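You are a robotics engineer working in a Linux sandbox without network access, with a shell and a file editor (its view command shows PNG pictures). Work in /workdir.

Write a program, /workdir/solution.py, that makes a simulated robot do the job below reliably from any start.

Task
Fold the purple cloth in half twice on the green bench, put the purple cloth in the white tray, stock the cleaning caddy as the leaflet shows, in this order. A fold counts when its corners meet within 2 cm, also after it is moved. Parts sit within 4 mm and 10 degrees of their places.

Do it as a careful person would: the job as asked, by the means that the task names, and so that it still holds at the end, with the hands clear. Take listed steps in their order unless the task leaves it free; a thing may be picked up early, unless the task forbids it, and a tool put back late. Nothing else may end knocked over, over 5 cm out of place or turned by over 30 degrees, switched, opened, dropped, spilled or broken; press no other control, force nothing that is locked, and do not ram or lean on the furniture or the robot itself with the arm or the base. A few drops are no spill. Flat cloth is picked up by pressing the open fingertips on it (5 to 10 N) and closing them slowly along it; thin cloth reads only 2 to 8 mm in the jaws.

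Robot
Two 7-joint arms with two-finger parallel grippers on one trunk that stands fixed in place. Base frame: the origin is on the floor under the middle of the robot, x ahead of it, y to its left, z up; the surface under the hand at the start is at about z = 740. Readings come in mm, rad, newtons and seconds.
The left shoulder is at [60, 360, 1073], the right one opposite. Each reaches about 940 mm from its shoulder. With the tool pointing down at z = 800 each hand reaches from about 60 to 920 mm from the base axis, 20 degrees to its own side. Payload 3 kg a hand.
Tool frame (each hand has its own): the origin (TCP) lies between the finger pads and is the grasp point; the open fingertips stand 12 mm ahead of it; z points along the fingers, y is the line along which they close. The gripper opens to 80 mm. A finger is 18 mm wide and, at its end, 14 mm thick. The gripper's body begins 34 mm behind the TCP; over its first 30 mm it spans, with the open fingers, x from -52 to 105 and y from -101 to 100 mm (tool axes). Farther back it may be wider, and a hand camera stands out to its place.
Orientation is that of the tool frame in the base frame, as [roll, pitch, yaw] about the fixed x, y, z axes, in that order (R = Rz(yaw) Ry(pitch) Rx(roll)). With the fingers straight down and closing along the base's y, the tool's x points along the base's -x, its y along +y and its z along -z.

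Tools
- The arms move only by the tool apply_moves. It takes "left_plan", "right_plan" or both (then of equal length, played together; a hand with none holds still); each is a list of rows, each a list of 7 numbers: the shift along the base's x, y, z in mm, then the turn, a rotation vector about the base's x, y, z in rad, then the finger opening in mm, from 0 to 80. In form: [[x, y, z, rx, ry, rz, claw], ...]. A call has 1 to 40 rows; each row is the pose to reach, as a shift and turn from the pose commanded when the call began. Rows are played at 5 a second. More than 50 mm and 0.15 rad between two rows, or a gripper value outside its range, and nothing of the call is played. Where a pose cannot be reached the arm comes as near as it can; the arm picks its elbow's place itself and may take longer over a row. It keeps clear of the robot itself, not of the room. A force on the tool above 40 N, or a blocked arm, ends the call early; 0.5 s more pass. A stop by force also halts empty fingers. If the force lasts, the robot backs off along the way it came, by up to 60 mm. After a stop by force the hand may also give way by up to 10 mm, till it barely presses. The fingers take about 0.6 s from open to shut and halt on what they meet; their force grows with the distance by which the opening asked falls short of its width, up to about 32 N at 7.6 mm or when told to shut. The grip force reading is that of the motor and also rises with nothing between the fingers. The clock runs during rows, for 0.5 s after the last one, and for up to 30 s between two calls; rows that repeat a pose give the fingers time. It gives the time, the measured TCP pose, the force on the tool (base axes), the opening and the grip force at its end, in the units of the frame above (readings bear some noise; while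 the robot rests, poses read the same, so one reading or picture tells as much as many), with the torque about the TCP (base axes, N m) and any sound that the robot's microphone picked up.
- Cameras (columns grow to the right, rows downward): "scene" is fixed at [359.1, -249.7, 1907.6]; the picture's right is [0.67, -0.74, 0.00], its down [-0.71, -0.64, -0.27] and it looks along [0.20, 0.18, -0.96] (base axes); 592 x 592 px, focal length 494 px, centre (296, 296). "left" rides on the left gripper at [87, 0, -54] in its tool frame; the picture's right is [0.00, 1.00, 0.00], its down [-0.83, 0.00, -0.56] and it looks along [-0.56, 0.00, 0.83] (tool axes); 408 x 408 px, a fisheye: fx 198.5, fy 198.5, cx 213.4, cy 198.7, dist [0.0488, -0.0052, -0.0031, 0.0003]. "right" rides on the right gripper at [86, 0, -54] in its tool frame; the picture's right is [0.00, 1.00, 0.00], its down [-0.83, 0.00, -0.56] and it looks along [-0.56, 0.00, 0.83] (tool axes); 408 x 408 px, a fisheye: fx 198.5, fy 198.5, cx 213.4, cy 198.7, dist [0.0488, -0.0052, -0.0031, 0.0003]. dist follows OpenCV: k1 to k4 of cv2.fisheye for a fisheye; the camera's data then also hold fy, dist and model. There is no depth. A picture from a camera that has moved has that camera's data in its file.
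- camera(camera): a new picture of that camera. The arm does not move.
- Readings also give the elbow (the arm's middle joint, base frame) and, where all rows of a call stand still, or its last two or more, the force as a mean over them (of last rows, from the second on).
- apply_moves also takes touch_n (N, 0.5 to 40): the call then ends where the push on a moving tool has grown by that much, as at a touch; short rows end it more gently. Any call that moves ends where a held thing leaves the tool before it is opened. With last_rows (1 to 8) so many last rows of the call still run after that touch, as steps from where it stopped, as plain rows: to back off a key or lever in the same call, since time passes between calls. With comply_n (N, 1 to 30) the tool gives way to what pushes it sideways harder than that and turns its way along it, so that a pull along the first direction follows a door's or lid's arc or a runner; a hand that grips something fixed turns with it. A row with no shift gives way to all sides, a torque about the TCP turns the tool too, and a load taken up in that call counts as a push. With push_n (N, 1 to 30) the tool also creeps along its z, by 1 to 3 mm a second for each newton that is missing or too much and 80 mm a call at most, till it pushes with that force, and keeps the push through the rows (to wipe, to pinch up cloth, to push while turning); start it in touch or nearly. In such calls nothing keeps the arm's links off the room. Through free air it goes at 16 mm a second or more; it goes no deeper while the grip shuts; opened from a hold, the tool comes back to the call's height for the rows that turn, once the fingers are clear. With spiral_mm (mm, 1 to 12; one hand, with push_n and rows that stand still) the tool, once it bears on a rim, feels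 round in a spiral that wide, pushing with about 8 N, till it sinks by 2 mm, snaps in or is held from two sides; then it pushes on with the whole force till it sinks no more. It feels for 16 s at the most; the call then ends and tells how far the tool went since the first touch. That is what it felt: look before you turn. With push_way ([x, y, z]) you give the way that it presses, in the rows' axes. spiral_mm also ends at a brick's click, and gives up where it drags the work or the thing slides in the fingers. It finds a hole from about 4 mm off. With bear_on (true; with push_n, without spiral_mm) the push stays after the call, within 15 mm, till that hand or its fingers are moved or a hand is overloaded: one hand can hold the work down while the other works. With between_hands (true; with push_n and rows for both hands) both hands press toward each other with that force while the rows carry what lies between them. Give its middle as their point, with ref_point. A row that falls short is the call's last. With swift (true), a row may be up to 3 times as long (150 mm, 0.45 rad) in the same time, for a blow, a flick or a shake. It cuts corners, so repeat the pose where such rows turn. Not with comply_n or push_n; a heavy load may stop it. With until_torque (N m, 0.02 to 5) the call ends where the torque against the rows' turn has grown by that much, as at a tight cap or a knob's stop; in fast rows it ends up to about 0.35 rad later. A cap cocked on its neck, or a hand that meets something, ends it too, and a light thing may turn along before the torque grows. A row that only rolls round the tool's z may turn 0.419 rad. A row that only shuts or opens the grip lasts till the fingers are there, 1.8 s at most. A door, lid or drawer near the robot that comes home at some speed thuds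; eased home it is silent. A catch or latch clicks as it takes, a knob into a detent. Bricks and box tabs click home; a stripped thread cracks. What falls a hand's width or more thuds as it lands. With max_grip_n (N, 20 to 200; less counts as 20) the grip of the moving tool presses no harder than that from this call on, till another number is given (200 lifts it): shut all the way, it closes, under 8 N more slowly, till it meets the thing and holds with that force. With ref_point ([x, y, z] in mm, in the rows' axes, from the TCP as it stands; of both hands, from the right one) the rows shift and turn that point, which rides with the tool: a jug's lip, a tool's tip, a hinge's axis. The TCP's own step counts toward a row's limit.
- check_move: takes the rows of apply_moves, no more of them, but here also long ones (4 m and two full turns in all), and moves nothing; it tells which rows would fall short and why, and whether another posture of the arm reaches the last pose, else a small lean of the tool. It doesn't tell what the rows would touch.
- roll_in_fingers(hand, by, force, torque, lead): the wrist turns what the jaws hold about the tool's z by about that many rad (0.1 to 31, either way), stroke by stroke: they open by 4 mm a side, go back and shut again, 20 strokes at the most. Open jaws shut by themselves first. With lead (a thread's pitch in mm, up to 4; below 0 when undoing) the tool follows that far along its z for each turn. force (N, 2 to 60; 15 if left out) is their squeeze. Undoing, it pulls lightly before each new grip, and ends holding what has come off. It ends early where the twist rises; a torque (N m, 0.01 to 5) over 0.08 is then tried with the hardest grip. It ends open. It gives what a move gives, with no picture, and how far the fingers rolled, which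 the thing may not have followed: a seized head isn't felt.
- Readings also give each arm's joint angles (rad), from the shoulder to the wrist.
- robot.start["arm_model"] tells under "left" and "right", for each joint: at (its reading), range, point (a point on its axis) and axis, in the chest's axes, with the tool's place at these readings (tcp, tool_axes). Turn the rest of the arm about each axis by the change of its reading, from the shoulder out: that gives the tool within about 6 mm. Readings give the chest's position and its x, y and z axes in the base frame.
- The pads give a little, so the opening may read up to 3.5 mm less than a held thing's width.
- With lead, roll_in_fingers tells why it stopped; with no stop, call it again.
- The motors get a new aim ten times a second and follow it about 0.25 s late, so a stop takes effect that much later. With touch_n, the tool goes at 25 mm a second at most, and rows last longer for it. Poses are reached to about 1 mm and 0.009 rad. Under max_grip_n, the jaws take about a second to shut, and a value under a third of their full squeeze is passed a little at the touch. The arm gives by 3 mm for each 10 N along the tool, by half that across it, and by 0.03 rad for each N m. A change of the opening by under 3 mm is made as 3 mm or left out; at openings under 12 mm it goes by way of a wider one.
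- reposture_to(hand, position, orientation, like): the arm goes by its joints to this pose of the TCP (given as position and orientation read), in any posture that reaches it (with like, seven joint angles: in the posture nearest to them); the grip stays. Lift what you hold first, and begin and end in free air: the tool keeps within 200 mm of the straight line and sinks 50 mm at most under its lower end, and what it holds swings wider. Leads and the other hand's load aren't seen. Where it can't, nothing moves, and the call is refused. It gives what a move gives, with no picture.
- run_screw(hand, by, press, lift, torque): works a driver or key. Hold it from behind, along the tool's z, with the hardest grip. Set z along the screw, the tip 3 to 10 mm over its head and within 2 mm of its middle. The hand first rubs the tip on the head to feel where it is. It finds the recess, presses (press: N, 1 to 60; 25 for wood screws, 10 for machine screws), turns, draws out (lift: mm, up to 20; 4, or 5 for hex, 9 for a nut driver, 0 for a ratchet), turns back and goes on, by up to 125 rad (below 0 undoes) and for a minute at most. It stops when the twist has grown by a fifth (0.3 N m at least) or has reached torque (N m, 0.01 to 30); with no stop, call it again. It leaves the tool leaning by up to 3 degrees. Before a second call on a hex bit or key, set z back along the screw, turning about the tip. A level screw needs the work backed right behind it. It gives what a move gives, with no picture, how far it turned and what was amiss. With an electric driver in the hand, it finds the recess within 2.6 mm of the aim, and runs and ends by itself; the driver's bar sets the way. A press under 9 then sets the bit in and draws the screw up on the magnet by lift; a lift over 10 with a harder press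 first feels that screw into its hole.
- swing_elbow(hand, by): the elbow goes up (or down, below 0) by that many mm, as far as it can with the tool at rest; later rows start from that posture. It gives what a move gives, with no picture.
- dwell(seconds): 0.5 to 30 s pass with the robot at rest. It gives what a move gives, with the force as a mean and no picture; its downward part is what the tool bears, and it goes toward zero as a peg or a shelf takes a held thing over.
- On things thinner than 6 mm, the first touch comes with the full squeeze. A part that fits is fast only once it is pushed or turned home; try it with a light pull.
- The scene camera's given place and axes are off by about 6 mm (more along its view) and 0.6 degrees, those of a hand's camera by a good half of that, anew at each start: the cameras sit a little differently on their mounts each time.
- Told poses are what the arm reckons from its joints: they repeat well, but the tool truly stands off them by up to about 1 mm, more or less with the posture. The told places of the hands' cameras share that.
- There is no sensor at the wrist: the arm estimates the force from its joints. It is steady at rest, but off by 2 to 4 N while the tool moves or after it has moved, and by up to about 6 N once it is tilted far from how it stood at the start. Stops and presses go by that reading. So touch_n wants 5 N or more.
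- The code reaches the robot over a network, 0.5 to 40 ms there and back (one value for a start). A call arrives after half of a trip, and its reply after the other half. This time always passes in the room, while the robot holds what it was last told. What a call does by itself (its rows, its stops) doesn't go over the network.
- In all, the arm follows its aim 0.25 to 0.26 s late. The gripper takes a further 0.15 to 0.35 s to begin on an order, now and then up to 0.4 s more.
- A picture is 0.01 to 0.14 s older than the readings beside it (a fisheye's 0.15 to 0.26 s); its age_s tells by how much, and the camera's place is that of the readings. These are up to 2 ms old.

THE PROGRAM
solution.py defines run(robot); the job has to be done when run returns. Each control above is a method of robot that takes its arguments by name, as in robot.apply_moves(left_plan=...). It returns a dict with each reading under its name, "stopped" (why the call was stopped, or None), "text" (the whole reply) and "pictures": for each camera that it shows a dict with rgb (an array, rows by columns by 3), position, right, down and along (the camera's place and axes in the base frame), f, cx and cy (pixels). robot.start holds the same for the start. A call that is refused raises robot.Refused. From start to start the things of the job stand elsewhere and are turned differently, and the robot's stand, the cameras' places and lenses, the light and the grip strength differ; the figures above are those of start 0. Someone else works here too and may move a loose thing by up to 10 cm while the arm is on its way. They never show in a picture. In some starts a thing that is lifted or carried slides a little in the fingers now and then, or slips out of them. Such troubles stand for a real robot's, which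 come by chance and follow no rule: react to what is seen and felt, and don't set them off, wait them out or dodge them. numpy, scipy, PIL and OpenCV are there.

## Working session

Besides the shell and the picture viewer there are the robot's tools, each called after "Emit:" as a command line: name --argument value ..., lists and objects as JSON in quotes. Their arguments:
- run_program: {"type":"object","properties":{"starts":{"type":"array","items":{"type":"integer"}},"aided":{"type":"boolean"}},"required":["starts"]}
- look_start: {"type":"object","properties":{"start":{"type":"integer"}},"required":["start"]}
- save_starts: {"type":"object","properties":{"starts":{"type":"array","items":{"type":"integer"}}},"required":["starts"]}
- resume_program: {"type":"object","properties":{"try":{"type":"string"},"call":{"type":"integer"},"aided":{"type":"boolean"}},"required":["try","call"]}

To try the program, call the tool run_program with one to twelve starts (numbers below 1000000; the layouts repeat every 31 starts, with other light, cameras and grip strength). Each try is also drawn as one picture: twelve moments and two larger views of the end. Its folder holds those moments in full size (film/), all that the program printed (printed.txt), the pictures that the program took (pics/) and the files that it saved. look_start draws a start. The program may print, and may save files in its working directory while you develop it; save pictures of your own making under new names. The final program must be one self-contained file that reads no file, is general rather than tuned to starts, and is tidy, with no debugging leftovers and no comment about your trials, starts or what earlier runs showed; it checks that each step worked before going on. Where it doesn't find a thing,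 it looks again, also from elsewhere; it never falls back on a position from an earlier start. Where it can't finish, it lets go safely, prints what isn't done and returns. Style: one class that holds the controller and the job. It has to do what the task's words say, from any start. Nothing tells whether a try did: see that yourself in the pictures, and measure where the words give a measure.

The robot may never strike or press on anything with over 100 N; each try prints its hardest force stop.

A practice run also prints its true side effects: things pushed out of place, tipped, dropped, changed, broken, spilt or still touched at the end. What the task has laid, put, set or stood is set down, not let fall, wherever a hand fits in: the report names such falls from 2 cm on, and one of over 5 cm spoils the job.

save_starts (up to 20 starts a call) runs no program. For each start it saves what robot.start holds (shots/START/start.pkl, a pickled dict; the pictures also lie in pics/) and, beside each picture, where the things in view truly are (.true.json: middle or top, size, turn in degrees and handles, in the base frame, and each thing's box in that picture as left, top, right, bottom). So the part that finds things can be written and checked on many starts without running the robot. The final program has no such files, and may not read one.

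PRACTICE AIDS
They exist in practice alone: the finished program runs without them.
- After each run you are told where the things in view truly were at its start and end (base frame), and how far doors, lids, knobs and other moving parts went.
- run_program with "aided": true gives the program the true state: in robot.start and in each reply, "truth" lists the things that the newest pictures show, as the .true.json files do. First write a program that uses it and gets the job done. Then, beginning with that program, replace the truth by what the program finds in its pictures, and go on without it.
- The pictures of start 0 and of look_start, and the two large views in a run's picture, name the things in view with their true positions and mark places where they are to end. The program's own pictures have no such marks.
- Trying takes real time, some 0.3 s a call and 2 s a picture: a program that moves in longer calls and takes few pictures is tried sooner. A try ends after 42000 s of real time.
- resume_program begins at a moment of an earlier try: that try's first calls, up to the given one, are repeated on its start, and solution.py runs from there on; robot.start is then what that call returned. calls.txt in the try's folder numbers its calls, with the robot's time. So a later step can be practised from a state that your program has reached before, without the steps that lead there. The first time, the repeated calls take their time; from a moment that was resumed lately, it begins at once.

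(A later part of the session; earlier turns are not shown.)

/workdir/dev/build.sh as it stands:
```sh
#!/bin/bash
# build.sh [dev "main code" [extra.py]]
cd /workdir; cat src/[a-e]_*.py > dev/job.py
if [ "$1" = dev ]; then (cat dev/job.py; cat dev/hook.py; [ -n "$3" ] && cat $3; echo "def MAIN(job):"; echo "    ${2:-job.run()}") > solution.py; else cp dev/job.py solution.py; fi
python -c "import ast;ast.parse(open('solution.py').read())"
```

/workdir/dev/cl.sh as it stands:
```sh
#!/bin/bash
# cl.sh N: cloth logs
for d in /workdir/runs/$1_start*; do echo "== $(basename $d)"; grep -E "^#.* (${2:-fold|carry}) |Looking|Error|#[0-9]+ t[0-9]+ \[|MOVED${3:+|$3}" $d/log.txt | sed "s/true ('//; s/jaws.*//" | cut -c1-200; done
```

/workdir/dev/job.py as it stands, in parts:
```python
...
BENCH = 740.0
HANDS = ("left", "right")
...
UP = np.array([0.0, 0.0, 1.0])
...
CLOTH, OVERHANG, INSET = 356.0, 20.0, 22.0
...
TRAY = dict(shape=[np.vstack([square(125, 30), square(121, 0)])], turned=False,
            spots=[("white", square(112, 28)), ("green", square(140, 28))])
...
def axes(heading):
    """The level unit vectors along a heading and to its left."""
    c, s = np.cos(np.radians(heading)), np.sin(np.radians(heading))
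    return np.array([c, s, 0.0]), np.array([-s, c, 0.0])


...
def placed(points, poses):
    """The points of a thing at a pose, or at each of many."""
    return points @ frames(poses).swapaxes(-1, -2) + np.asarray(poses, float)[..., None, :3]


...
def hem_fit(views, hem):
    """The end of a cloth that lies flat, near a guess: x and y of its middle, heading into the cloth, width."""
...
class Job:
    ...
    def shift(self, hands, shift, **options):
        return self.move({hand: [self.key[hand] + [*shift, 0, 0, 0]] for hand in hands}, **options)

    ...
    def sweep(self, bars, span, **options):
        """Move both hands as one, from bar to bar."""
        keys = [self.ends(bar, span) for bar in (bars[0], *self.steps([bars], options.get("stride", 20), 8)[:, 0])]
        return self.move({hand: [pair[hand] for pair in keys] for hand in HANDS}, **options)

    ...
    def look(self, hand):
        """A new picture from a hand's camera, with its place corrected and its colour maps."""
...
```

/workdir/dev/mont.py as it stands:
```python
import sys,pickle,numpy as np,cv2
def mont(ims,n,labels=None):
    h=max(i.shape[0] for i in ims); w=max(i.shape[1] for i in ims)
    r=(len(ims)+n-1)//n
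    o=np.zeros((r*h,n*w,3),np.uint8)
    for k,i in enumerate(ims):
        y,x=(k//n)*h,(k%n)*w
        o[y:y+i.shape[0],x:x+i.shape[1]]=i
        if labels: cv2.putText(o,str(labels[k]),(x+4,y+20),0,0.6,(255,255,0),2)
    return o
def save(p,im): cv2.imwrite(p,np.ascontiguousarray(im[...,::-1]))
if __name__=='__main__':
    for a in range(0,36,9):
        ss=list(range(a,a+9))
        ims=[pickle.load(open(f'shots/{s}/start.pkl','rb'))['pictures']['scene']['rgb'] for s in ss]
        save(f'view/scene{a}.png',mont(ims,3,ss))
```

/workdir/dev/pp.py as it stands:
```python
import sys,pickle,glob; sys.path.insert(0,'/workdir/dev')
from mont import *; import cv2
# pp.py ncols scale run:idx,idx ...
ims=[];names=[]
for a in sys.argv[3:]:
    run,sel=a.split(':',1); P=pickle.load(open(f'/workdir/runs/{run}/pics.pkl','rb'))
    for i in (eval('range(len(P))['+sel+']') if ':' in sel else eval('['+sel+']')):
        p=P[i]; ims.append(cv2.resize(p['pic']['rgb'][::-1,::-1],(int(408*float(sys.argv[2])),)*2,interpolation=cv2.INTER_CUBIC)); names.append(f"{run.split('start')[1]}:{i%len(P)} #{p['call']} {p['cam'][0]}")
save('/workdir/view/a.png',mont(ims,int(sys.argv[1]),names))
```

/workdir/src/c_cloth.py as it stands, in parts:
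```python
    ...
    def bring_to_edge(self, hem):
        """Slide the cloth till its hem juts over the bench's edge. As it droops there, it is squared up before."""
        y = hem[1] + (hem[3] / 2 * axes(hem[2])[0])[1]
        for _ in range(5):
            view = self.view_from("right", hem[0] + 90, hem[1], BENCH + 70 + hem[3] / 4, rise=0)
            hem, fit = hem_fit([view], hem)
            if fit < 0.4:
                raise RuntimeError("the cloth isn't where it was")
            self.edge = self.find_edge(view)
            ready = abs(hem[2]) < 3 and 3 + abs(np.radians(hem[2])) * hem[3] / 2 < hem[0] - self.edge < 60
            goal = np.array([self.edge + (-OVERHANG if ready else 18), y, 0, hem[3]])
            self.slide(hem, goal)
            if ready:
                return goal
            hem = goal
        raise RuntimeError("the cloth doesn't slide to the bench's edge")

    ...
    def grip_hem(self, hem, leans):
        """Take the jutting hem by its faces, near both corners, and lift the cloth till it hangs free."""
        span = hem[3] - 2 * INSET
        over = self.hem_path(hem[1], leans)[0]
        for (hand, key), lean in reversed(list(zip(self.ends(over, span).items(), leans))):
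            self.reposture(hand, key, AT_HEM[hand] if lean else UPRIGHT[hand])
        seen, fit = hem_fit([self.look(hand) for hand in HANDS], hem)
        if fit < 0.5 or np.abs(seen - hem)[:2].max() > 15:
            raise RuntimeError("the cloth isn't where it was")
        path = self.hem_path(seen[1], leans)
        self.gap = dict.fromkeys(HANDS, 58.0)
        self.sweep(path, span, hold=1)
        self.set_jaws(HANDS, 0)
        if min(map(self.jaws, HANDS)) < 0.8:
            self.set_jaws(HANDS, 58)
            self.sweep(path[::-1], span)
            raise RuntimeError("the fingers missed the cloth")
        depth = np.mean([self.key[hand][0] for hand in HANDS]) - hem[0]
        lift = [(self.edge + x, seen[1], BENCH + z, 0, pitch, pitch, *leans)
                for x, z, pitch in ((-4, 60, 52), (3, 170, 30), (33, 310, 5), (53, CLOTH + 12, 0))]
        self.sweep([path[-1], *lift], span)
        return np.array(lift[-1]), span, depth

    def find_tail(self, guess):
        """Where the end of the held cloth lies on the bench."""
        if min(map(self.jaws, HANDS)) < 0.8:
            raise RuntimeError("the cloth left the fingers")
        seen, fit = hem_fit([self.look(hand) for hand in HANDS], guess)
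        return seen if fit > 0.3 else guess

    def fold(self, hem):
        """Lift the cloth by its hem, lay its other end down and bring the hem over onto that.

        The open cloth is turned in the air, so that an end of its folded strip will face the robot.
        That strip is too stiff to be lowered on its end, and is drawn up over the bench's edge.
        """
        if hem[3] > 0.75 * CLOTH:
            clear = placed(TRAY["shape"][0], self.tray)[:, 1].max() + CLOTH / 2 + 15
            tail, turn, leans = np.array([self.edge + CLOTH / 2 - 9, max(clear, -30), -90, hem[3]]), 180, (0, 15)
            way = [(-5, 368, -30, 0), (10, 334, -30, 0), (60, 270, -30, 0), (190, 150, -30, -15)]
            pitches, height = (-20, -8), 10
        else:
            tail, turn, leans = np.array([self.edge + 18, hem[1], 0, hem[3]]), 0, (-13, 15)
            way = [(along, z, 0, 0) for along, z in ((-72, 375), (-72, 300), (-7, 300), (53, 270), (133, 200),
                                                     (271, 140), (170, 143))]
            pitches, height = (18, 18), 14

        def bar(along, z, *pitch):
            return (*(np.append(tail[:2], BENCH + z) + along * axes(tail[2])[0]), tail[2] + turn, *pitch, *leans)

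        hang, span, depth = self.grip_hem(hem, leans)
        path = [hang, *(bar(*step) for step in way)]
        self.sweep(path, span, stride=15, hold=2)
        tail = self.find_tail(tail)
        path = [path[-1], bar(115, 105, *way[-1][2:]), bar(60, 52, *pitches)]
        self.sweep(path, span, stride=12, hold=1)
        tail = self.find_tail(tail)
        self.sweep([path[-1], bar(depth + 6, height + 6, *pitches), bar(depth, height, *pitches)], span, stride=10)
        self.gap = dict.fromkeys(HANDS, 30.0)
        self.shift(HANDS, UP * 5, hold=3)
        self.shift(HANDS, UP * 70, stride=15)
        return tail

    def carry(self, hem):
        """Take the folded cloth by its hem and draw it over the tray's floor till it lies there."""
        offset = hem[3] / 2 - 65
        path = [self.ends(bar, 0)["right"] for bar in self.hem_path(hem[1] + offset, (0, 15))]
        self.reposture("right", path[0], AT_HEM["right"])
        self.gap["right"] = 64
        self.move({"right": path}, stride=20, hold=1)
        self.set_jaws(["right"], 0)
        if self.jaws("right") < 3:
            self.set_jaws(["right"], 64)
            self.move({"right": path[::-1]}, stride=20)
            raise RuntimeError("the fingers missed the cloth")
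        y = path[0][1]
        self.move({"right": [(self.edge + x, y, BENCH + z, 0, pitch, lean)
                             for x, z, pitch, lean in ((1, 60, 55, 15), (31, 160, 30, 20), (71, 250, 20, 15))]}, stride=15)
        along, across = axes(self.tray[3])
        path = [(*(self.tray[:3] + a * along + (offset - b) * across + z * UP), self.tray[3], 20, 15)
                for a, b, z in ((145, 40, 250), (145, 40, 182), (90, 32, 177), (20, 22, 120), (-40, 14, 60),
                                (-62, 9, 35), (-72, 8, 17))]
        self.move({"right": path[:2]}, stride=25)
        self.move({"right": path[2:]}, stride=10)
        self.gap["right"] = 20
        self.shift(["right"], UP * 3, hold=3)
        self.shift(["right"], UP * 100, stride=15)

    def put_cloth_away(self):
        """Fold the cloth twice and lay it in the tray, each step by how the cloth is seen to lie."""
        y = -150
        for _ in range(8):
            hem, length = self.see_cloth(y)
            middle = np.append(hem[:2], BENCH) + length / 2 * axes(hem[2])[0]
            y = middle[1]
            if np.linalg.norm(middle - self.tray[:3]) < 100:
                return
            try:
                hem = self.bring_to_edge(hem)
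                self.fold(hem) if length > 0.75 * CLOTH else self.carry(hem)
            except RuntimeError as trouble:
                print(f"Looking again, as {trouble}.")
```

Emit:
run_program --starts '[26,1,8,9,15,23]' --aided true

```text
start 26: the program ran to its end; ended at 348 s after 173 calls; force stops 0; side effects: none; picture: runs/043_start26/film.png
truly, at the start (base frame, mm): purple cloth middle [676.0, -153.0, 741.0], its own corners [[463.0, -16.0, 741.0], [537.0, -364.0, 741.0], [886.0, -285.0, 741.0], [813.0, 53.0, 741.0]], 100% lying open; green bench top [797.0, 233.0, 740.0], turned -90.0 degrees; tray top [606.0, -501.0, 744.0], turned -95.0 degrees; teal mister middle [834.0, 162.0, 794.0], turned 148.0 degrees; red dust blower middle [832.0, 327.0, 799.0], turned 109.0 degrees; yellow lens brush middle [755.0, 203.0, 792.0], turned -116.0 degrees; blue swab tube middle [680.0, 191.0, 781.0], turned -157.0 degrees; orange squeegee middle [694.0, 127.0, 771.0], turned -53.0 degrees; white mister cap middle [762.0, 110.0, 753.0], turned -123.0 degrees; cleaning caddy middle [547.0, 238.0, 757.0], turned -90.0 degrees; brass thumb nut middle [599.0, 488.0, 753.0], turned -90.0 degrees; brass thumb nut middle [547.0, 528.0, 753.0], turned -90.0 degrees
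truly, at the end (base frame, mm): purple cloth middle [592.0, -502.0, 748.0], its own corners [[506.0, -418.0, 747.0], [512.0, -413.0, 748.0], [512.0, -416.0, 750.0], [516.0, -411.0, 745.0]], 26% lying open; green bench top [797.0, 233.0, 740.0], turned -90.0 degrees; tray top [606.0, -501.0, 744.0], turned -95.0 degrees; teal mister middle [834.0, 162.0, 794.0], turned 148.0 degrees; red dust blower middle [832.0, 327.0, 799.0], turned 109.0 degrees; yellow lens brush middle [755.0, 203.0, 792.0], turned -116.0 degrees; blue swab tube middle [680.0, 191.0, 781.0], turned -157.0 degrees; orange squeegee middle [694.0, 127.0, 771.0], turned -53.0 degrees; white mister cap middle [762.0, 110.0, 753.0], turned -123.0 degrees; cleaning caddy middle [547.0, 238.0, 757.0], turned -90.0 degrees; brass thumb nut middle [599.0, 488.0, 753.0], turned -90.0 degrees; brass thumb nut middle [547.0, 528.0, 753.0], turned -90.0 degrees; brass thumb nut middle [599.0, 568.0, 753.0], turned -90.0 degrees; clamp rest middle [652.0, 548.0, 746.0], turned -90.0 degrees; clear press plate middle [707.0, 548.0, 770.0], turned -90.0 degrees

start 1: the program ran to its end; ended at 105 s after 63 calls; force stops 0; side effects: none; picture: runs/043_start1/film.png
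truly, at the start (base frame, mm): purple cloth middle [678.0, -14.0, 741.0], its own corners [[467.0, 126.0, 741.0], [536.0, -223.0, 741.0], [886.0, -149.0, 741.0], [818.0, 190.0, 741.0]], 100% lying open; green bench top [797.0, 383.0, 740.0], turned -90.0 degrees; tray top [763.0, -391.0, 744.0], turned -97.0 degrees; teal mister middle [804.0, 503.0, 794.0], turned -7.0 degrees; red dust blower middle [670.0, 521.0, 799.0], turned -136.0 degrees; yellow lens brush middle [725.0, 378.0, 792.0], turned -126.0 degrees; blue swab tube middle [754.0, 447.0, 781.0], turned 32.0 degrees; orange squeegee middle [731.0, 326.0, 771.0], turned -104.0 degrees; white mister cap middle [639.0, 278.0, 753.0], turned -65.0 degrees; brass thumb nut middle [547.0, 678.0, 753.0], turned -90.0 degrees; brass thumb nut middle [547.0, 758.0, 753.0], turned -90.0 degrees; white tray middle [763.0, -391.0, 755.0], turned -97.0 degrees; brass thumb nut middle [599.0, 718.0, 753.0], turned -90.0 degrees; brass thumb nut middle [599.0, 638.0, 753.0], turned -90.0 degrees
truly, at the end (base frame, mm): purple cloth middle [605.0, -86.0, 744.0], its own corners [[428.0, -24.0, 748.0], [780.0, -19.0, 742.0], [776.0, -25.0, 741.0], [439.0, -55.0, 741.0]], 42% lying open; green bench top [797.0, 383.0, 740.0], turned -90.0 degrees; tray top [763.0, -391.0, 744.0], turned -97.0 degrees; teal mister middle [804.0, 503.0, 794.0], turned -7.0 degrees; yellow lens brush middle [725.0, 378.0, 792.0], turned -126.0 degrees; blue swab tube middle [754.0, 447.0, 781.0], turned 32.0 degrees; orange squeegee middle [731.0, 326.0, 771.0], turned -104.0 degrees; white mister cap middle [639.0, 278.0, 753.0], turned -65.0 degrees; cleaning caddy middle [547.0, 388.0, 757.0], turned -90.0 degrees; brass thumb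 nut middle [599.0, 638.0, 753.0], turned -90.0 degrees; white tray middle [763.0, -391.0, 755.0], turned -97.0 degrees; brass thumb nut middle [547.0, 678.0, 753.0], turned -90.0 degrees

start 8: the program ran to its end; ended at 430 s after 211 calls; force stops 0; side effects: none; picture: runs/043_start8/film.png
truly, at the start (base frame, mm): purple cloth middle [665.0, 55.0, 741.0], its own corners [[453.0, 193.0, 741.0], [525.0, -155.0, 741.0], [874.0, -78.0, 741.0], [804.0, 260.0, 741.0]], 100% lying open; green bench top [797.0, 383.0, 740.0], turned -90.0 degrees; tray top [666.0, -384.0, 744.0], turned -97.0 degrees; teal mister middle [770.0, 331.0, 794.0], turned -72.0 degrees; red dust blower middle [807.0, 445.0, 799.0], turned -115.0 degrees; yellow lens brush middle [637.0, 424.0, 792.0], turned -113.0 degrees; blue swab tube middle [842.0, 280.0, 781.0], turned -65.0 degrees; orange squeegee middle [698.0, 270.0, 771.0], turned -83.0 degrees; white mister cap middle [712.0, 414.0, 753.0], turned 107.0 degrees; cleaning caddy middle [547.0, 388.0, 757.0], turned -90.0 degrees; brass thumb nut middle [599.0, 638.0, 753.0], turned -90.0 degrees; brass thumb nut middle [547.0, 678.0, 753.0], turned -90.0 degrees; white tray middle [666.0, -384.0, 755.0], turned -97.0 degrees; brass thumb nut middle [599.0, 718.0, 753.0], turned -90.0 degrees; clamp rest middle [652.0, 698.0, 746.0], turned -90.0 degrees; clear press plate middle [707.0, 698.0, 770.0], turned -90.0 degrees
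truly, at the end (base frame, mm): purple cloth middle [543.0, -121.0, 744.0], its own corners [[452.0, -39.0, 746.0], [460.0, -37.0, 741.0], [452.0, -39.0, 742.0], [455.0, -38.0, 744.0]], 26% lying open; green bench top [797.0, 383.0, 740.0], turned -90.0 degrees; tray top [666.0, -384.0, 744.0], turned -97.0 degrees; teal mister middle [770.0, 331.0, 794.0], turned -72.0 degrees; red dust blower middle [807.0, 445.0, 799.0], turned -115.0 degrees; yellow lens brush middle [637.0, 424.0, 792.0], turned -113.0 degrees; blue swab tube middle [842.0, 280.0, 781.0], turned -65.0 degrees; orange squeegee middle [698.0, 270.0, 771.0], turned -83.0 degrees; white mister cap middle [712.0, 414.0, 753.0], turned 107.0 degrees; white tray middle [666.0, -384.0, 755.0], turned -97.0 degrees

start 9: the program ran to its end; ended at 439 s after 236 calls; force stops 0; side effects: sc cloth is still touched; picture: runs/043_start9/film.png
truly, at the start (base frame, mm): purple cloth middle [688.0, 10.0, 741.0], its own corners [[489.0, 166.0, 741.0], [530.0, -186.0, 741.0], [884.0, -141.0, 741.0], [845.0, 202.0, 741.0]], 100% lying open; green bench top [797.0, 383.0, 740.0], turned -90.0 degrees; tray top [680.0, -341.0, 744.0], turned -99.0 degrees; teal mister middle [665.0, 468.0, 794.0], turned -164.0 degrees; red dust blower middle [785.0, 436.0, 799.0], turned -85.0 degrees; yellow lens brush middle [667.0, 301.0, 792.0], turned -79.0 degrees; blue swab tube middle [796.0, 362.0, 781.0], turned -37.0 degrees; orange squeegee middle [729.0, 346.0, 771.0], turned -63.0 degrees; white mister cap middle [710.0, 281.0, 753.0], turned -109.0 degrees; brass thumb nut middle [547.0, 678.0, 753.0], turned -90.0 degrees; brass thumb nut middle [547.0, 758.0, 753.0], turned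 -90.0 degrees; white tray middle [680.0, -341.0, 755.0], turned -99.0 degrees; brass thumb nut middle [599.0, 718.0, 753.0], turned -90.0 degrees; brass thumb nut middle [599.0, 638.0, 753.0], turned -90.0 degrees; clamp rest middle [652.0, 698.0, 746.0], turned -90.0 degrees
truly, at the end (base frame, mm): purple cloth middle [630.0, -83.0, 781.0], its own corners [[467.0, -3.0, 742.0], [725.0, 8.0, 894.0], [726.0, 4.0, 900.0], [474.0, 1.0, 741.0]], 38% lying open; green bench top [797.0, 383.0, 740.0], turned -90.0 degrees; tray top [680.0, -341.0, 744.0], turned -99.0 degrees; teal mister middle [665.0, 468.0, 794.0], turned -164.0 degrees; red dust blower middle [785.0, 436.0, 799.0], turned -85.0 degrees; yellow lens brush middle [667.0, 301.0, 792.0], turned -79.0 degrees; blue swab tube middle [796.0, 362.0, 781.0], turned -37.0 degrees; orange squeegee middle [729.0, 346.0, 771.0], turned -63.0 degrees; white mister cap middle [710.0, 281.0, 753.0], turned -109.0 degrees; white tray middle [680.0, -341.0, 755.0], turned -99.0 degrees

start 15: the program ran to its end; ended at 390 s after 194 calls; force stops 0; side effects: none; picture: runs/043_start15/film.png
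truly, at the start (base frame, mm): purple cloth middle [692.0, 3.0, 741.0], its own corners [[476.0, 135.0, 741.0], [558.0, -211.0, 741.0], [904.0, -124.0, 741.0], [825.0, 212.0, 741.0]], 100% lying open; green bench top [797.0, 383.0, 740.0], turned -90.0 degrees; tray top [702.0, -368.0, 744.0], turned -110.0 degrees; teal mister middle [667.0, 511.0, 794.0], turned -32.0 degrees; red dust blower middle [843.0, 373.0, 799.0], turned 33.0 degrees; yellow lens brush middle [672.0, 378.0, 792.0], turned -122.0 degrees; blue swab tube middle [726.0, 270.0, 781.0], turned 94.0 degrees; orange squeegee middle [625.0, 341.0, 771.0], turned -86.0 degrees; white mister cap middle [662.0, 244.0, 753.0], turned -158.0 degrees; cleaning caddy middle [547.0, 388.0, 757.0], turned -90.0 degrees; brass thumb nut middle [599.0, 638.0, 753.0], turned -90.0 degrees; brass thumb nut middle [547.0, 678.0, 753.0], turned -90.0 degrees
truly, at the end (base frame, mm): purple cloth middle [690.0, -360.0, 749.0], its own corners [[635.0, -259.0, 750.0], [634.0, -259.0, 745.0], [628.0, -259.0, 746.0], [636.0, -258.0, 748.0]], 25% lying open; green bench top [797.0, 383.0, 740.0], turned -90.0 degrees; tray top [702.0, -368.0, 744.0], turned -110.0 degrees; teal mister middle [667.0, 511.0, 794.0], turned -32.0 degrees; red dust blower middle [843.0, 373.0, 799.0], turned 33.0 degrees; yellow lens brush middle [672.0, 378.0, 792.0], turned -122.0 degrees; blue swab tube middle [726.0, 270.0, 781.0], turned 94.0 degrees; orange squeegee middle [625.0, 341.0, 771.0], turned -86.0 degrees; white mister cap middle [662.0, 244.0, 753.0], turned -158.0 degrees; cleaning caddy middle [547.0, 388.0, 757.0], turned -90.0 degrees; brass thumb nut middle [599.0, 638.0, 753.0], turned -90.0 degrees;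 white tray middle [702.0, -368.0, 755.0], turned -110.0 degrees

start 23: the program ran to its end; ended at 417 s after 205 calls; force stops 0; side effects: sc cloth is still touched; picture: runs/043_start23/film.png
truly, at the start (base frame, mm): purple cloth middle [660.0, -149.0, 741.0], its own corners [[454.0, -3.0, 741.0], [512.0, -353.0, 741.0], [863.0, -290.0, 741.0], [807.0, 51.0, 741.0]], 100% lying open; green bench top [797.0, 233.0, 740.0], turned -90.0 degrees; tray top [692.0, -533.0, 744.0], turned -79.0 degrees; teal mister middle [754.0, 312.0, 794.0], turned -105.0 degrees; red dust blower middle [744.0, 117.0, 799.0], turned 34.0 degrees; yellow lens brush middle [665.0, 280.0, 792.0], turned -97.0 degrees; blue swab tube middle [686.0, 351.0, 781.0], turned 141.0 degrees; orange squeegee middle [713.0, 207.0, 771.0], turned -95.0 degrees; white mister cap middle [615.0, 181.0, 753.0], turned -37.0 degrees; brass thumb nut middle [547.0, 608.0, 753.0], turned -90.0 degrees; red frame middle [637.0, 783.0, 756.0], turned 180.0 degrees; brass thumb nut middle [599.0, 568.0, 753.0], turned -90.0 degrees; brass thumb nut middle [547.0, 528.0, 753.0], turned -90.0 degrees; purple glue tube middle [772.0, 713.0, 829.0], turned 0.0 degrees; clamp rest middle [652.0, 548.0, 746.0], turned -90.0 degrees; brass thumb nut middle [599.0, 488.0, 753.0], turned -90.0 degrees
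truly, at the end (base frame, mm): purple cloth middle [625.0, -115.0, 781.0], its own corners [[718.0, -32.0, 901.0], [470.0, -32.0, 741.0], [464.0, -33.0, 743.0], [717.0, -27.0, 895.0]], 37% lying open; green bench top [797.0, 233.0, 740.0], turned -90.0 degrees; tray top [692.0, -533.0, 744.0], turned -79.0 degrees; teal mister middle [754.0, 312.0, 794.0], turned -105.0 degrees; red dust blower middle [744.0, 117.0, 799.0], turned 34.0 degrees; yellow lens brush middle [665.0, 280.0, 792.0], turned -97.0 degrees; orange squeegee middle [713.0, 207.0, 771.0], turned -95.0 degrees; cleaning caddy middle [547.0, 238.0, 757.0], turned -90.0 degrees; leaflet middle [1015.0, 190.0, 873.0], turned -94.0 degrees; white tray middle [692.0, -533.0, 755.0], turned -79.0 degrees
```

```bash
cd /workdir; dev/cl.sh 043
```

```text
== 043_start1
#35 t65 fold  [624.3 -29.7 -95.  343.4] | [[446 -18 747] [798 -31 742] [794 -36 741] [454 -49 741]]', 761.0, 0.43, 'gap 33 6') 
== 043_start15
#35 t63 fold  [608.3 -27.2 -86.3 355.6] | [[431 -32 741] [785 -8 743] [787 -9 741] [435 -32 738]]', 750.0, 0.51, 'gap 5 3') 
   #63 t122 ['left hand out of reach, approached as far as the arm can: row 2 (row 2: the arm would meet the other arm; short by 7.0 mm and 0.0 '] ('l', [718.3, -45.5, 899.4], [-0.3, -1.4, -0.7], 2.8)
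Looking again, as a move ended early: a pose was out of reach.
   MOVED #64 see_cloth purple cloth [ 619. -111.  783.] -> [ 633. -102.  742.] None
   #91 t177 ['left hand out of reach, approached as far as the arm can: row 3 (row 3: the arm would meet the other arm; short by 14.0 mm and 0.0'] ('l', [724.3, -36.6, 896.6], [1.1, -1.8, -1.3], 2.8) 
Looking again, as a move ended early: a pose was out of reach.
   MOVED #92 see_cloth purple cloth [ 628. -107.  781.] -> [ 642. -101.  743.] None
   #112 t223 ['left hand out of reach, approached as far as the arm can: row 3 (row 3: the arm would meet the other arm; short by 7.0 mm and 0.0 '] ('l', [731.2, -37.2, 894.5], [0.0, -0.2, 0.4], 2.8) 
Looking again, as a move ended early: a pose was out of reach.
   MOVED #113 see_cloth purple cloth [ 628. -102.  780.] -> [641. -92. 742.] None
   #140 t278 ['left hand out of reach, approached as far as the arm can: row 3 (row 3: the arm would meet the other arm; short by 14.0 mm and 0.0'] ('l', [724.7, -30.7, 897.8], [0.5, -2.4, -1.7], 2.8)
Looking again, as a move ended early: a pose was out of reach.
   MOVED #141 see_cloth purple cloth [630. -95. 781.] -> [634. -93. 745.] None
#169 t335 fold  [464.9 -97.8   0.8 177.4] | [[458 -11 746] [462 -10 741] [458 -11 742] [461 -10 744]]', 760.0, 0.26, 'GAP 6') 
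#189 t383 carry  None | [[635 -259 750] [634 -259 745] [628 -259 746] [636 -258 748]]', 774.0, 0.25, 'GAP 8') 
== 043_start23
#35 t63 fold  [621.7 -30.2 -90.8 355.7] | [[442 -32 742] [796 -21 743] [800 -24 741] [445 -27 741]]', 753.0, 0.51, 'gap 6 5') 
   #63 t120 ['left hand out of reach, approached as far as the arm can: row 2 (row 2: the arm would meet the other arm; short by 7.0 mm and 0.0 '] ('l', [718.0, -48.2, 899.9], [-0.9, 0.7, 0.0], 2.8) (
Looking again, as a move ended early: a pose was out of reach.
   MOVED #64 see_cloth purple cloth [ 618. -117.  783.] -> [ 628. -115.  744.] None
   #84 t166 ['left hand out of reach, approached as far as the arm can: row 3 (row 3: the arm would meet the other arm; short by 14.0 mm and 0.0'] ('l', [724.7, -52.2, 896.4], [-1.8, 0.7, 0.7], 2.8) (
Looking again, as a move ended early: a pose was out of reach.
   MOVED #85 see_cloth purple cloth [ 625. -120.  781.] -> [ 632. -120.  743.] None
   #105 t212 ['left hand out of reach, approached as far as the arm can: row 2 (row 2: the arm would meet the other arm; short by 7.0 mm and 0.0 '] ('l', [718.4, -54.0, 899.6], [-0.6, 0.3, 0.5], 2.8) 
Looking again, as a move ended early: a pose was out of reach.
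   MOVED #106 see_cloth purple cloth [ 623. -119.  782.] -> [ 635. -114.  744.] None
   #128 t260 ['left hand out of reach, approached as far as the arm can: row 3 (row 3: the arm would meet the other arm; short by 14.0 mm and 0.0'] ('l', [725.0, -53.3, 897.4], [-1.3, 0.2, -0.5], 2.8)
Looking again, as a move ended early: a pose was out of reach.
   MOVED #129 see_cloth purple cloth [ 627. -120.  781.] -> [ 636. -109.  743.] None
   #156 t317 ['left hand out of reach, approached as far as the arm can: row 3 (row 3: the arm would meet the other arm; short by 14.0 mm and 0.0'] ('l', [724.0, -49.9, 897.3], [-2.7, 1.6, 0.6], 2.8) 
Looking again, as a move ended early: a pose was out of reach.
   MOVED #157 see_cloth purple cloth [ 627. -119.  781.] -> [ 637. -117.  744.] None
   #177 t363 ['left hand out of reach, approached as far as the arm can: row 2 (row 2: the arm would meet the other arm; short by 7.0 mm and 0.0 '] ('l', [719.0, -53.4, 899.4], [-1.5, 0.4, 0.2], 2.8) 
Looking again, as a move ended early: a pose was out of reach.
   MOVED #178 see_cloth purple cloth [ 617. -119.  783.] -> [ 632. -103.  742.] None
   #205 t417 ['left hand out of reach, approached as far as the arm can: row 2 (row 2: the arm would meet the other arm; short by 7.0 mm and 0.0 '] ('l', [717.8, -45.8, 899.8], [0.0, 1.0, -0.1], 2.8) 
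Looking again, as a move ended early: a pose was out of reach.
== 043_start26
#35 t64 fold  [612.2 -25.8 -87.9 354.6] | [[435 -34 741] [790 -21 743] [789 -20 741] [437 -31 740]]', 751.0, 0.51, 'gap 4 2') 
   #63 t122 ['left hand out of reach, approached as far as the arm can: row 2 (row 2: the arm would meet the other arm; short by 7.0 mm and 0.0 '] ('l', [716.4, -50.8, 899.9], [0.7, 0.1, 1.5], 2.7) ('
Looking again, as a move ended early: a pose was out of reach.
   MOVED #64 see_cloth purple cloth [ 619. -115.  783.] -> [ 645. -139.  743.] None
   #91 t180 ['left hand out of reach, approached as far as the arm can: row 2 (row 2: the arm would meet the other arm; short by 7.0 mm and 0.0 '] ('l', [717.5, -57.9, 899.8], [-0.6, -0.7, 0.7], 2.7) 
Looking again, as a move ended early: a pose was out of reach.
   MOVED #92 see_cloth purple cloth [ 620. -126.  783.] -> [ 628. -126.  743.] None
   #112 t226 ['left hand out of reach, approached as far as the arm can: row 2 (row 2: the arm would meet the other arm; short by 7.0 mm and 0.0 '] ('l', [716.3, -59.5, 899.8], [-1.3, -0.1, 2.2], 2.7)
Looking again, as a move ended early: a pose was out of reach.
   MOVED #113 see_cloth purple cloth [ 618. -125.  782.] -> [ 626. -115.  743.] None
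#148 t293 fold  [ 466.4 -122.6    0.3  175.6] | [[461 -36 743] [463 -34 744] [460 -37 746] [469 -32 741]]', 760.0, 0.26, 'GAP 11') 
#168 t341 carry  None | [[506 -418 747] [512 -413 748] [512 -416 750] [516 -411 745]]', 765.0, 0.26, 'GAP 12') 
== 043_start8
#35 t63 fold  [612.6 -32.  -87.2 355.2] | [[437 -42 742] [790 -27 743] [789 -25 741] [438 -40 740]]', 752.0, 0.51, 'gap 3 3') 
   #63 t122 ['left hand out of reach, approached as far as the arm can: row 2 (row 2: the arm would meet the other arm; short by 7.0 mm and 0.0 '] ('l', [716.6, -59.9, 900.0], [-3.4, -0.3, -0.9], 2.9)
Looking again, as a move ended early: a pose was out of reach.
   MOVED #64 see_cloth purple cloth [ 616. -123.  783.] -> [ 625. -118.  744.] None
   #84 t168 ['left hand out of reach, approached as far as the arm can: row 3 (row 3: the arm would meet the other arm; short by 14.0 mm and 0.0'] ('l', [722.9, -56.8, 896.3], [-3.8, 0.3, 0.3], 2.9) (
Looking again, as a move ended early: a pose was out of reach.
   MOVED #85 see_cloth purple cloth [ 625. -119.  781.] -> [ 643. -110.  742.] None
   #105 t215 ['left hand out of reach, approached as far as the arm can: row 3 (row 3: the arm would meet the other arm; short by 14.0 mm and 0.0'] ('l', [722.8, -51.0, 898.0], [-2.3, -0.2, 1.8], 2.9)
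Looking again, as a move ended early: a pose was out of reach.
   MOVED #106 see_cloth purple cloth [ 625. -114.  780.] -> [ 637. -121.  743.] None
   #133 t270 ['left hand out of reach, approached as far as the arm can: row 3 (row 3: the arm would meet the other arm; short by 14.0 mm and 0.0'] ('l', [722.7, -50.2, 897.1], [-2.1, 1.5, 2.3], 2.9) 
Looking again, as a move ended early: a pose was out of reach.
   MOVED #134 see_cloth purple cloth [ 624. -115.  780.] -> [ 634. -116.  743.] None
   #154 t317 ['left hand out of reach, approached as far as the arm can: row 3 (row 3: the arm would meet the other arm; short by 14.0 mm and 0.0'] ('l', [722.9, -48.2, 897.4], [-3.4, 1.6, 0.4], 2.9) 
Looking again, as a move ended early: a pose was out of reach.
   MOVED #155 see_cloth purple cloth [ 625. -115.  781.] -> [ 638. -134.  743.] None
   #182 t373 ['left hand out of reach, approached as far as the arm can: row 2 (row 2: the arm would meet the other arm; short by 7.0 mm and 0.0 '] ('l', [716.6, -56.8, 899.3], [-2.7, 2.1, 1.3], 2.5) 
Looking again, as a move ended early: a pose was out of reach.
   MOVED #183 see_cloth purple cloth [ 621. -125.  781.] -> [ 628. -126.  744.] None
#211 t430 fold  [ 463.  -125.7    1.1  177.9] | [[452 -39 746] [460 -37 741] [452 -39 742] [455 -38 744]]', 760.0, 0.26, 'GAP 10') 
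== 043_start9
#35 t67 fold  [624.8   1.6 -91.7 352.9] | [[446 4 742] [802 8 744] [804 5 741] [449 6 741]]', 750.0, 0.51, 'gap 4 5') 
   #63 t125 ['left hand out of reach, approached as far as the arm can: row 3 (row 3: the arm would meet the other arm; short by 13.0 mm and 0.0'] ('l', [725.6, -13.5, 897.0], [1.9, -0.4, 1.4], 2.5) (
Looking again, as a move ended early: a pose was out of reach.
   MOVED #64 see_cloth purple cloth [627. -82. 782.] -> [639. -90. 743.] None
   #84 t172 ['left hand out of reach, approached as far as the arm can: row 3 (row 3: the arm would meet the other arm; short by 14.0 mm and 0.0'] ('l', [724.7, -18.0, 896.4], [0.2, -0.7, 2.2], 2.5) (
Looking again, as a move ended early: a pose was out of reach.
   MOVED #85 see_cloth purple cloth [629. -87. 782.] -> [639. -77. 743.] None
   #112 t226 ['left hand out of reach, approached as far as the arm can: row 2 (row 2: the arm would meet the other arm; short by 7.0 mm and 0.0 '] ('l', [719.7, -15.0, 899.0], [0.3, 0.1, -0.2], 2.5) 
Looking again, as a move ended early: a pose was out of reach.
   MOVED #113 see_cloth purple cloth [625. -84. 782.] -> [637. -97. 742.] None
   #140 t280 ['left hand out of reach, approached as far as the arm can: row 3 (row 3: the arm would meet the other arm; short by 14.0 mm and 0.0'] ('l', [725.1, -21.3, 897.5], [0.9, -0.8, 0.4], 2.5) 
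Looking again, as a move ended early: a pose was out of reach.
   MOVED #141 see_cloth purple cloth [629. -93. 782.] -> [648. -69. 743.] None
Looking again, as the cloth doesn't slide to the bench's edge.
   #208 t385 ['left hand out of reach, approached as far as the arm can: row 3 (row 3: the arm would meet the other arm; short by 13.0 mm and 0.0'] ('l', [724.9, -15.8, 897.0], [0.6, 0.3, 0.6], 2.5) (
Looking again, as a move ended early: a pose was out of reach.
   MOVED #209 see_cloth purple cloth [628. -84. 781.] -> [638. -75. 742.] None
   #236 t440 ['left hand out of reach, approached as far as the arm can: row 3 (row 3: the arm would meet the other arm; short by 14.0 mm and 0.0'] ('l', [725.5, -12.3, 896.8], [0.9, 0.4, -0.1], 2.5) 
Looking again, as a move ended early: a pose was out of reach.
```

```bash
cd /workdir; grep -v -E "find_edge|find_tray|mount" runs/043_start1/log.txt | cut -c1-200 | head -14; python dev/pp.py 4 0.85 043_start1:6:14; grep -h "tail \[6" runs/043_start*/log.txt | cut -c1-100
```

```text
#4 t5 see_cloth  [[501.6 -50.8  11.2 352.7] 350.84] | true ('[[467 126 741] [536 -223 741] [886 -149 741] [818 190 741]]', 750.0, 1.0) jaws 80.1 80.1
#11 t16 slide  None | true ('[[460 159 741] [478 -196 741] [834 -173 741] [814 175 741]]', 749.0, 1.0) jaws 80.1 80.1
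#18 t26 slide  None | true ('[[430 164 736] [430 -192 731] [783 -190 741] [785 156 741]]', 751.0, 0.98) jaws 80.1 80.1
#18 t26 bring_to_edge  [426.5 -16.6   0.  355.1] | true ('[[430 164 736] [430 -192 731] [783 -190 741] [785 156 741]]', 751.0, 0.98) jaws 80.1 80.1
   repost right [ 466.5 -172.1  900.     0.     0.    20. ] [0.49, 0.06, 0.03, 2.43, -0.4, 0.87, -0.75]
   repost left [466.5 139.  900.    0.    0.    0. ] [-0.39, 0.02, 0.88, 2.52, -0.03, 0.61, -1.06]
   tail [426.5 -16.6   0.  355.1] -> [431.7 -15.7   0.  357.5] 1.46
#25 t44 grip_hem  [[ 499.5  -15.7 1108.     0.     0.     0.     0.    15. ] 311.08 15.93] | true ('[[497 164 1119] [499 -192 1125] [499 -196 767] [477 151 761]]', 1125.0, 0.05) jaws 1.8 1.8
   tail [615.5 -30.  -90.  355.1] -> [617.8 -31.5 -94.3 357.2] 0.99
   tail [617.8 -31.5 -94.3 357.2] -> [624.3 -29.7 -95.  343.4] 0.78
#35 t65 fold  [624.3 -29.7 -95.  343.4] | true ('[[446 -18 747] [798 -31 742] [794 -36 741] [454 -49 741]]', 761.0, 0.43, 'gap 33 6') jaws 29.7 30.0
#40 t76 see_cloth  [[439.2 -85.6  -3.6 155.6] 355.44] | true ('[[446 -18 747] [798 -31 742] [794 -36 741] [454 -49 741]]', 761.0, 0.43, 'gap 33 6') jaws 80.1 79.5
#47 t85 slide  None | true ('[[462 -21 749] [797 -29 742] [792 -34 741] [471 -53 741]]', 769.0, 0.41, 'gap 34 7') jaws 80.1 79.5
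#54 t94 slide  None | true ('[[465 -18 749] [797 -29 742] [792 -34 741] [474 -50 741]]', 769.0, 0.4, 'gap 34 7') jaws 80.1 79.5
   tail [615.5 -30.  -90.  355.1] -> [617.8 -31.5 -94.3 357.2] 0.99
   tail [617.8 -31.5 -94.3 357.2] -> [624.3 -29.7 -95.  343.4] 0.78
   tail [617.  -22.4 -90.  355.6] -> [608.4 -28.1 -86.3 355.3] 0.91
   tail [608.4 -28.1 -86.3 355.3] -> [608.3 -27.2 -86.3 355.6] 0.83
   tail [617. -30. -90. 352.] -> [621.8 -30.2 -91.4 354.5] 0.97
   tail [621.8 -30.2 -91.4 354.5] -> [621.7 -30.2 -90.8 355.7] 0.83
   tail [615.  -30.  -90.  354.1] -> [616.4 -25.  -88.3 347.4] 1.07
   tail [616.4 -25.  -88.3 347.4] -> [612.2 -25.8 -87.9 354.6] 0.85
   tail [615.5 -30.  -90.  352.6] -> [621.2 -32.7 -87.3 338.2] 0.88
   tail [621.2 -32.7 -87.3 338.2] -> [612.6 -32.  -87.2 355.2] 0.83
   tail [617.5  -6.6 -90.  354.6] -> [624.6   1.4 -92.2 350.3] 0.85
   tail [624.6   1.4 -92.2 350.3] -> [624.8   1.6 -91.7 352.9] 0.82
```

View /workdir/view/a.png

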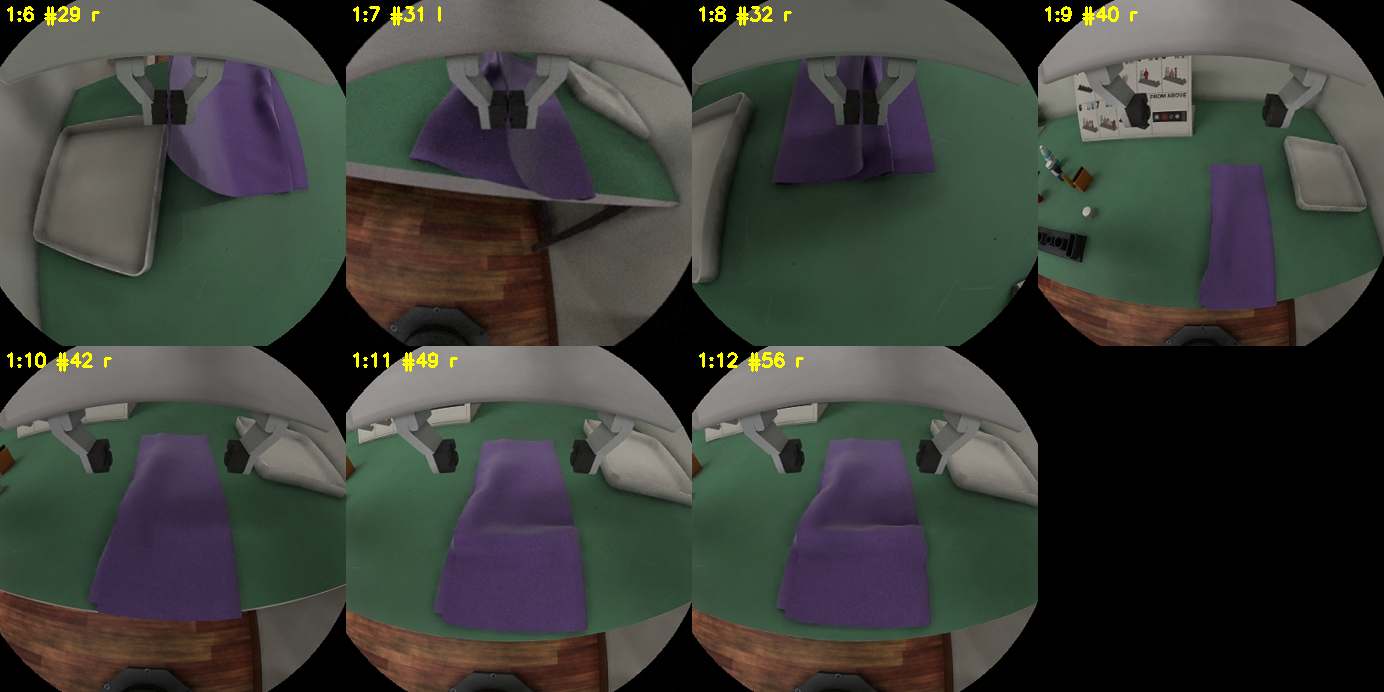

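```bash
cd /workdir; python - <<'E'
s=open('src/c_cloth.py').read()
a=s.index('    def find_tail('); b=s.index('    def carry(')
s=s[:a]+'''    def find_tail(self, guess):
        """Where the end of the held cloth lies on the bench, and whether it lies flat there."""
        if min(map(self.jaws, HANDS)) < 0.8:
            raise RuntimeError("the cloth left the fingers")
        seen, fit = hem_fit([self.look(hand) for hand in HANDS], guess)
        return (seen if fit > 0.3 else guess), fit > 0.7 and abs(seen[3] - guess[3]) < 7

    def fold(self, hem):
        """Lift the cloth by its hem, draw its other end out on the bench and bring the hem over onto that.

        The open cloth is turned in the air, so that an end of its folded strip will face the robot.
        That strip is too stiff to be lowered on its end, and is drawn up over the bench's edge.
        Steps are (distance from the tail, height, both pitches, both leans).
        """
        if hem[3] > 0.75 * CLOTH:
            clear = placed(TRAY["shape"][0], self.tray)[:, 1].max() + CLOTH / 2 + 15
            goal, turn, leans = np.array([self.edge + CLOTH / 2 - 9, max(clear, -30), -90, hem[3]]), 180, (0, 15)
            draw = [(along, z, -30, pitch, *leans) for along, z, pitch in
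                    ((-20, 364, 0), (-20, 334, 0), (45, 314, 0), (110, 273, -5), (195, 205, -15), (246, 170, -15),
                     (185, 150, -15))]
            over, height = [(115, 105, -30, -15, *leans), (60, 52, -20, -8, *leans)], 10
        else:
            goal, turn, leans = np.array([self.edge + 18, hem[1], 0, hem[3]]), 0, (-13, 15)
            draw = [(along, z, 0, 0, *np.subtract(leans, spread)) for along, z, spread in
                    ((-72, 375, 0), (-72, 300, 0), (-7, 300, 0), (53, 270, 0), (133, 200, 5), (271, 140, 6),
                     (170, 143, 3))]
            over, height = [(115, 105, 3, 3, *leans), (60, 52, 18, 18, *leans)], 14

        def bars(tail, steps):
            return [(*(np.append(tail[:2], BENCH + z) + along * axes(tail[2])[0]), tail[2] + turn, *angles)
                    for along, z, *angles in steps]

        last, span, depth = self.grip_hem(hem, leans)
        for tries_left in (2, 1, 0):
            self.sweep([last, *bars(goal, draw)], span, stride=15, hold=2)
            tail, _ = self.find_tail(goal)
            self.sweep(bars(goal, draw[-1:]) + bars(tail, over), span, stride=12, hold=1)
            last = bars(tail, over)[-1]
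            tail, flat = self.find_tail([*tail[:3], hem[3]])
            if flat or not tries_left:
                break
            self.sweep([last, *bars(goal, [over[0], (90, 250, *draw[0][2:]), (30, 370, *draw[0][2:])])], span)
            last = bars(goal, [(30, 370, *draw[0][2:])])[0]
        down = [(depth + gap, height + gap, *over[-1][2:]) for gap in (6, 0)]
        self.sweep([last, *bars(tail, down)], span, stride=10)
        self.gap = dict.fromkeys(HANDS, 30.0)
        self.shift(HANDS, UP * 5, hold=3)
        self.shift(HANDS, UP * 70, stride=15)
        return tail

'''+s[b:]
s=s.replace("(53, CLOTH + 12, 0)","(53, 366, 0)").replace("for _ in range(8):\n            hem, length","for _ in range(5):\n            hem, length")
open('src/c_cloth.py','w').write(s)
E
bash dev/build.sh dev "job.put_cloth_away()"
```

```text
(no output)
```

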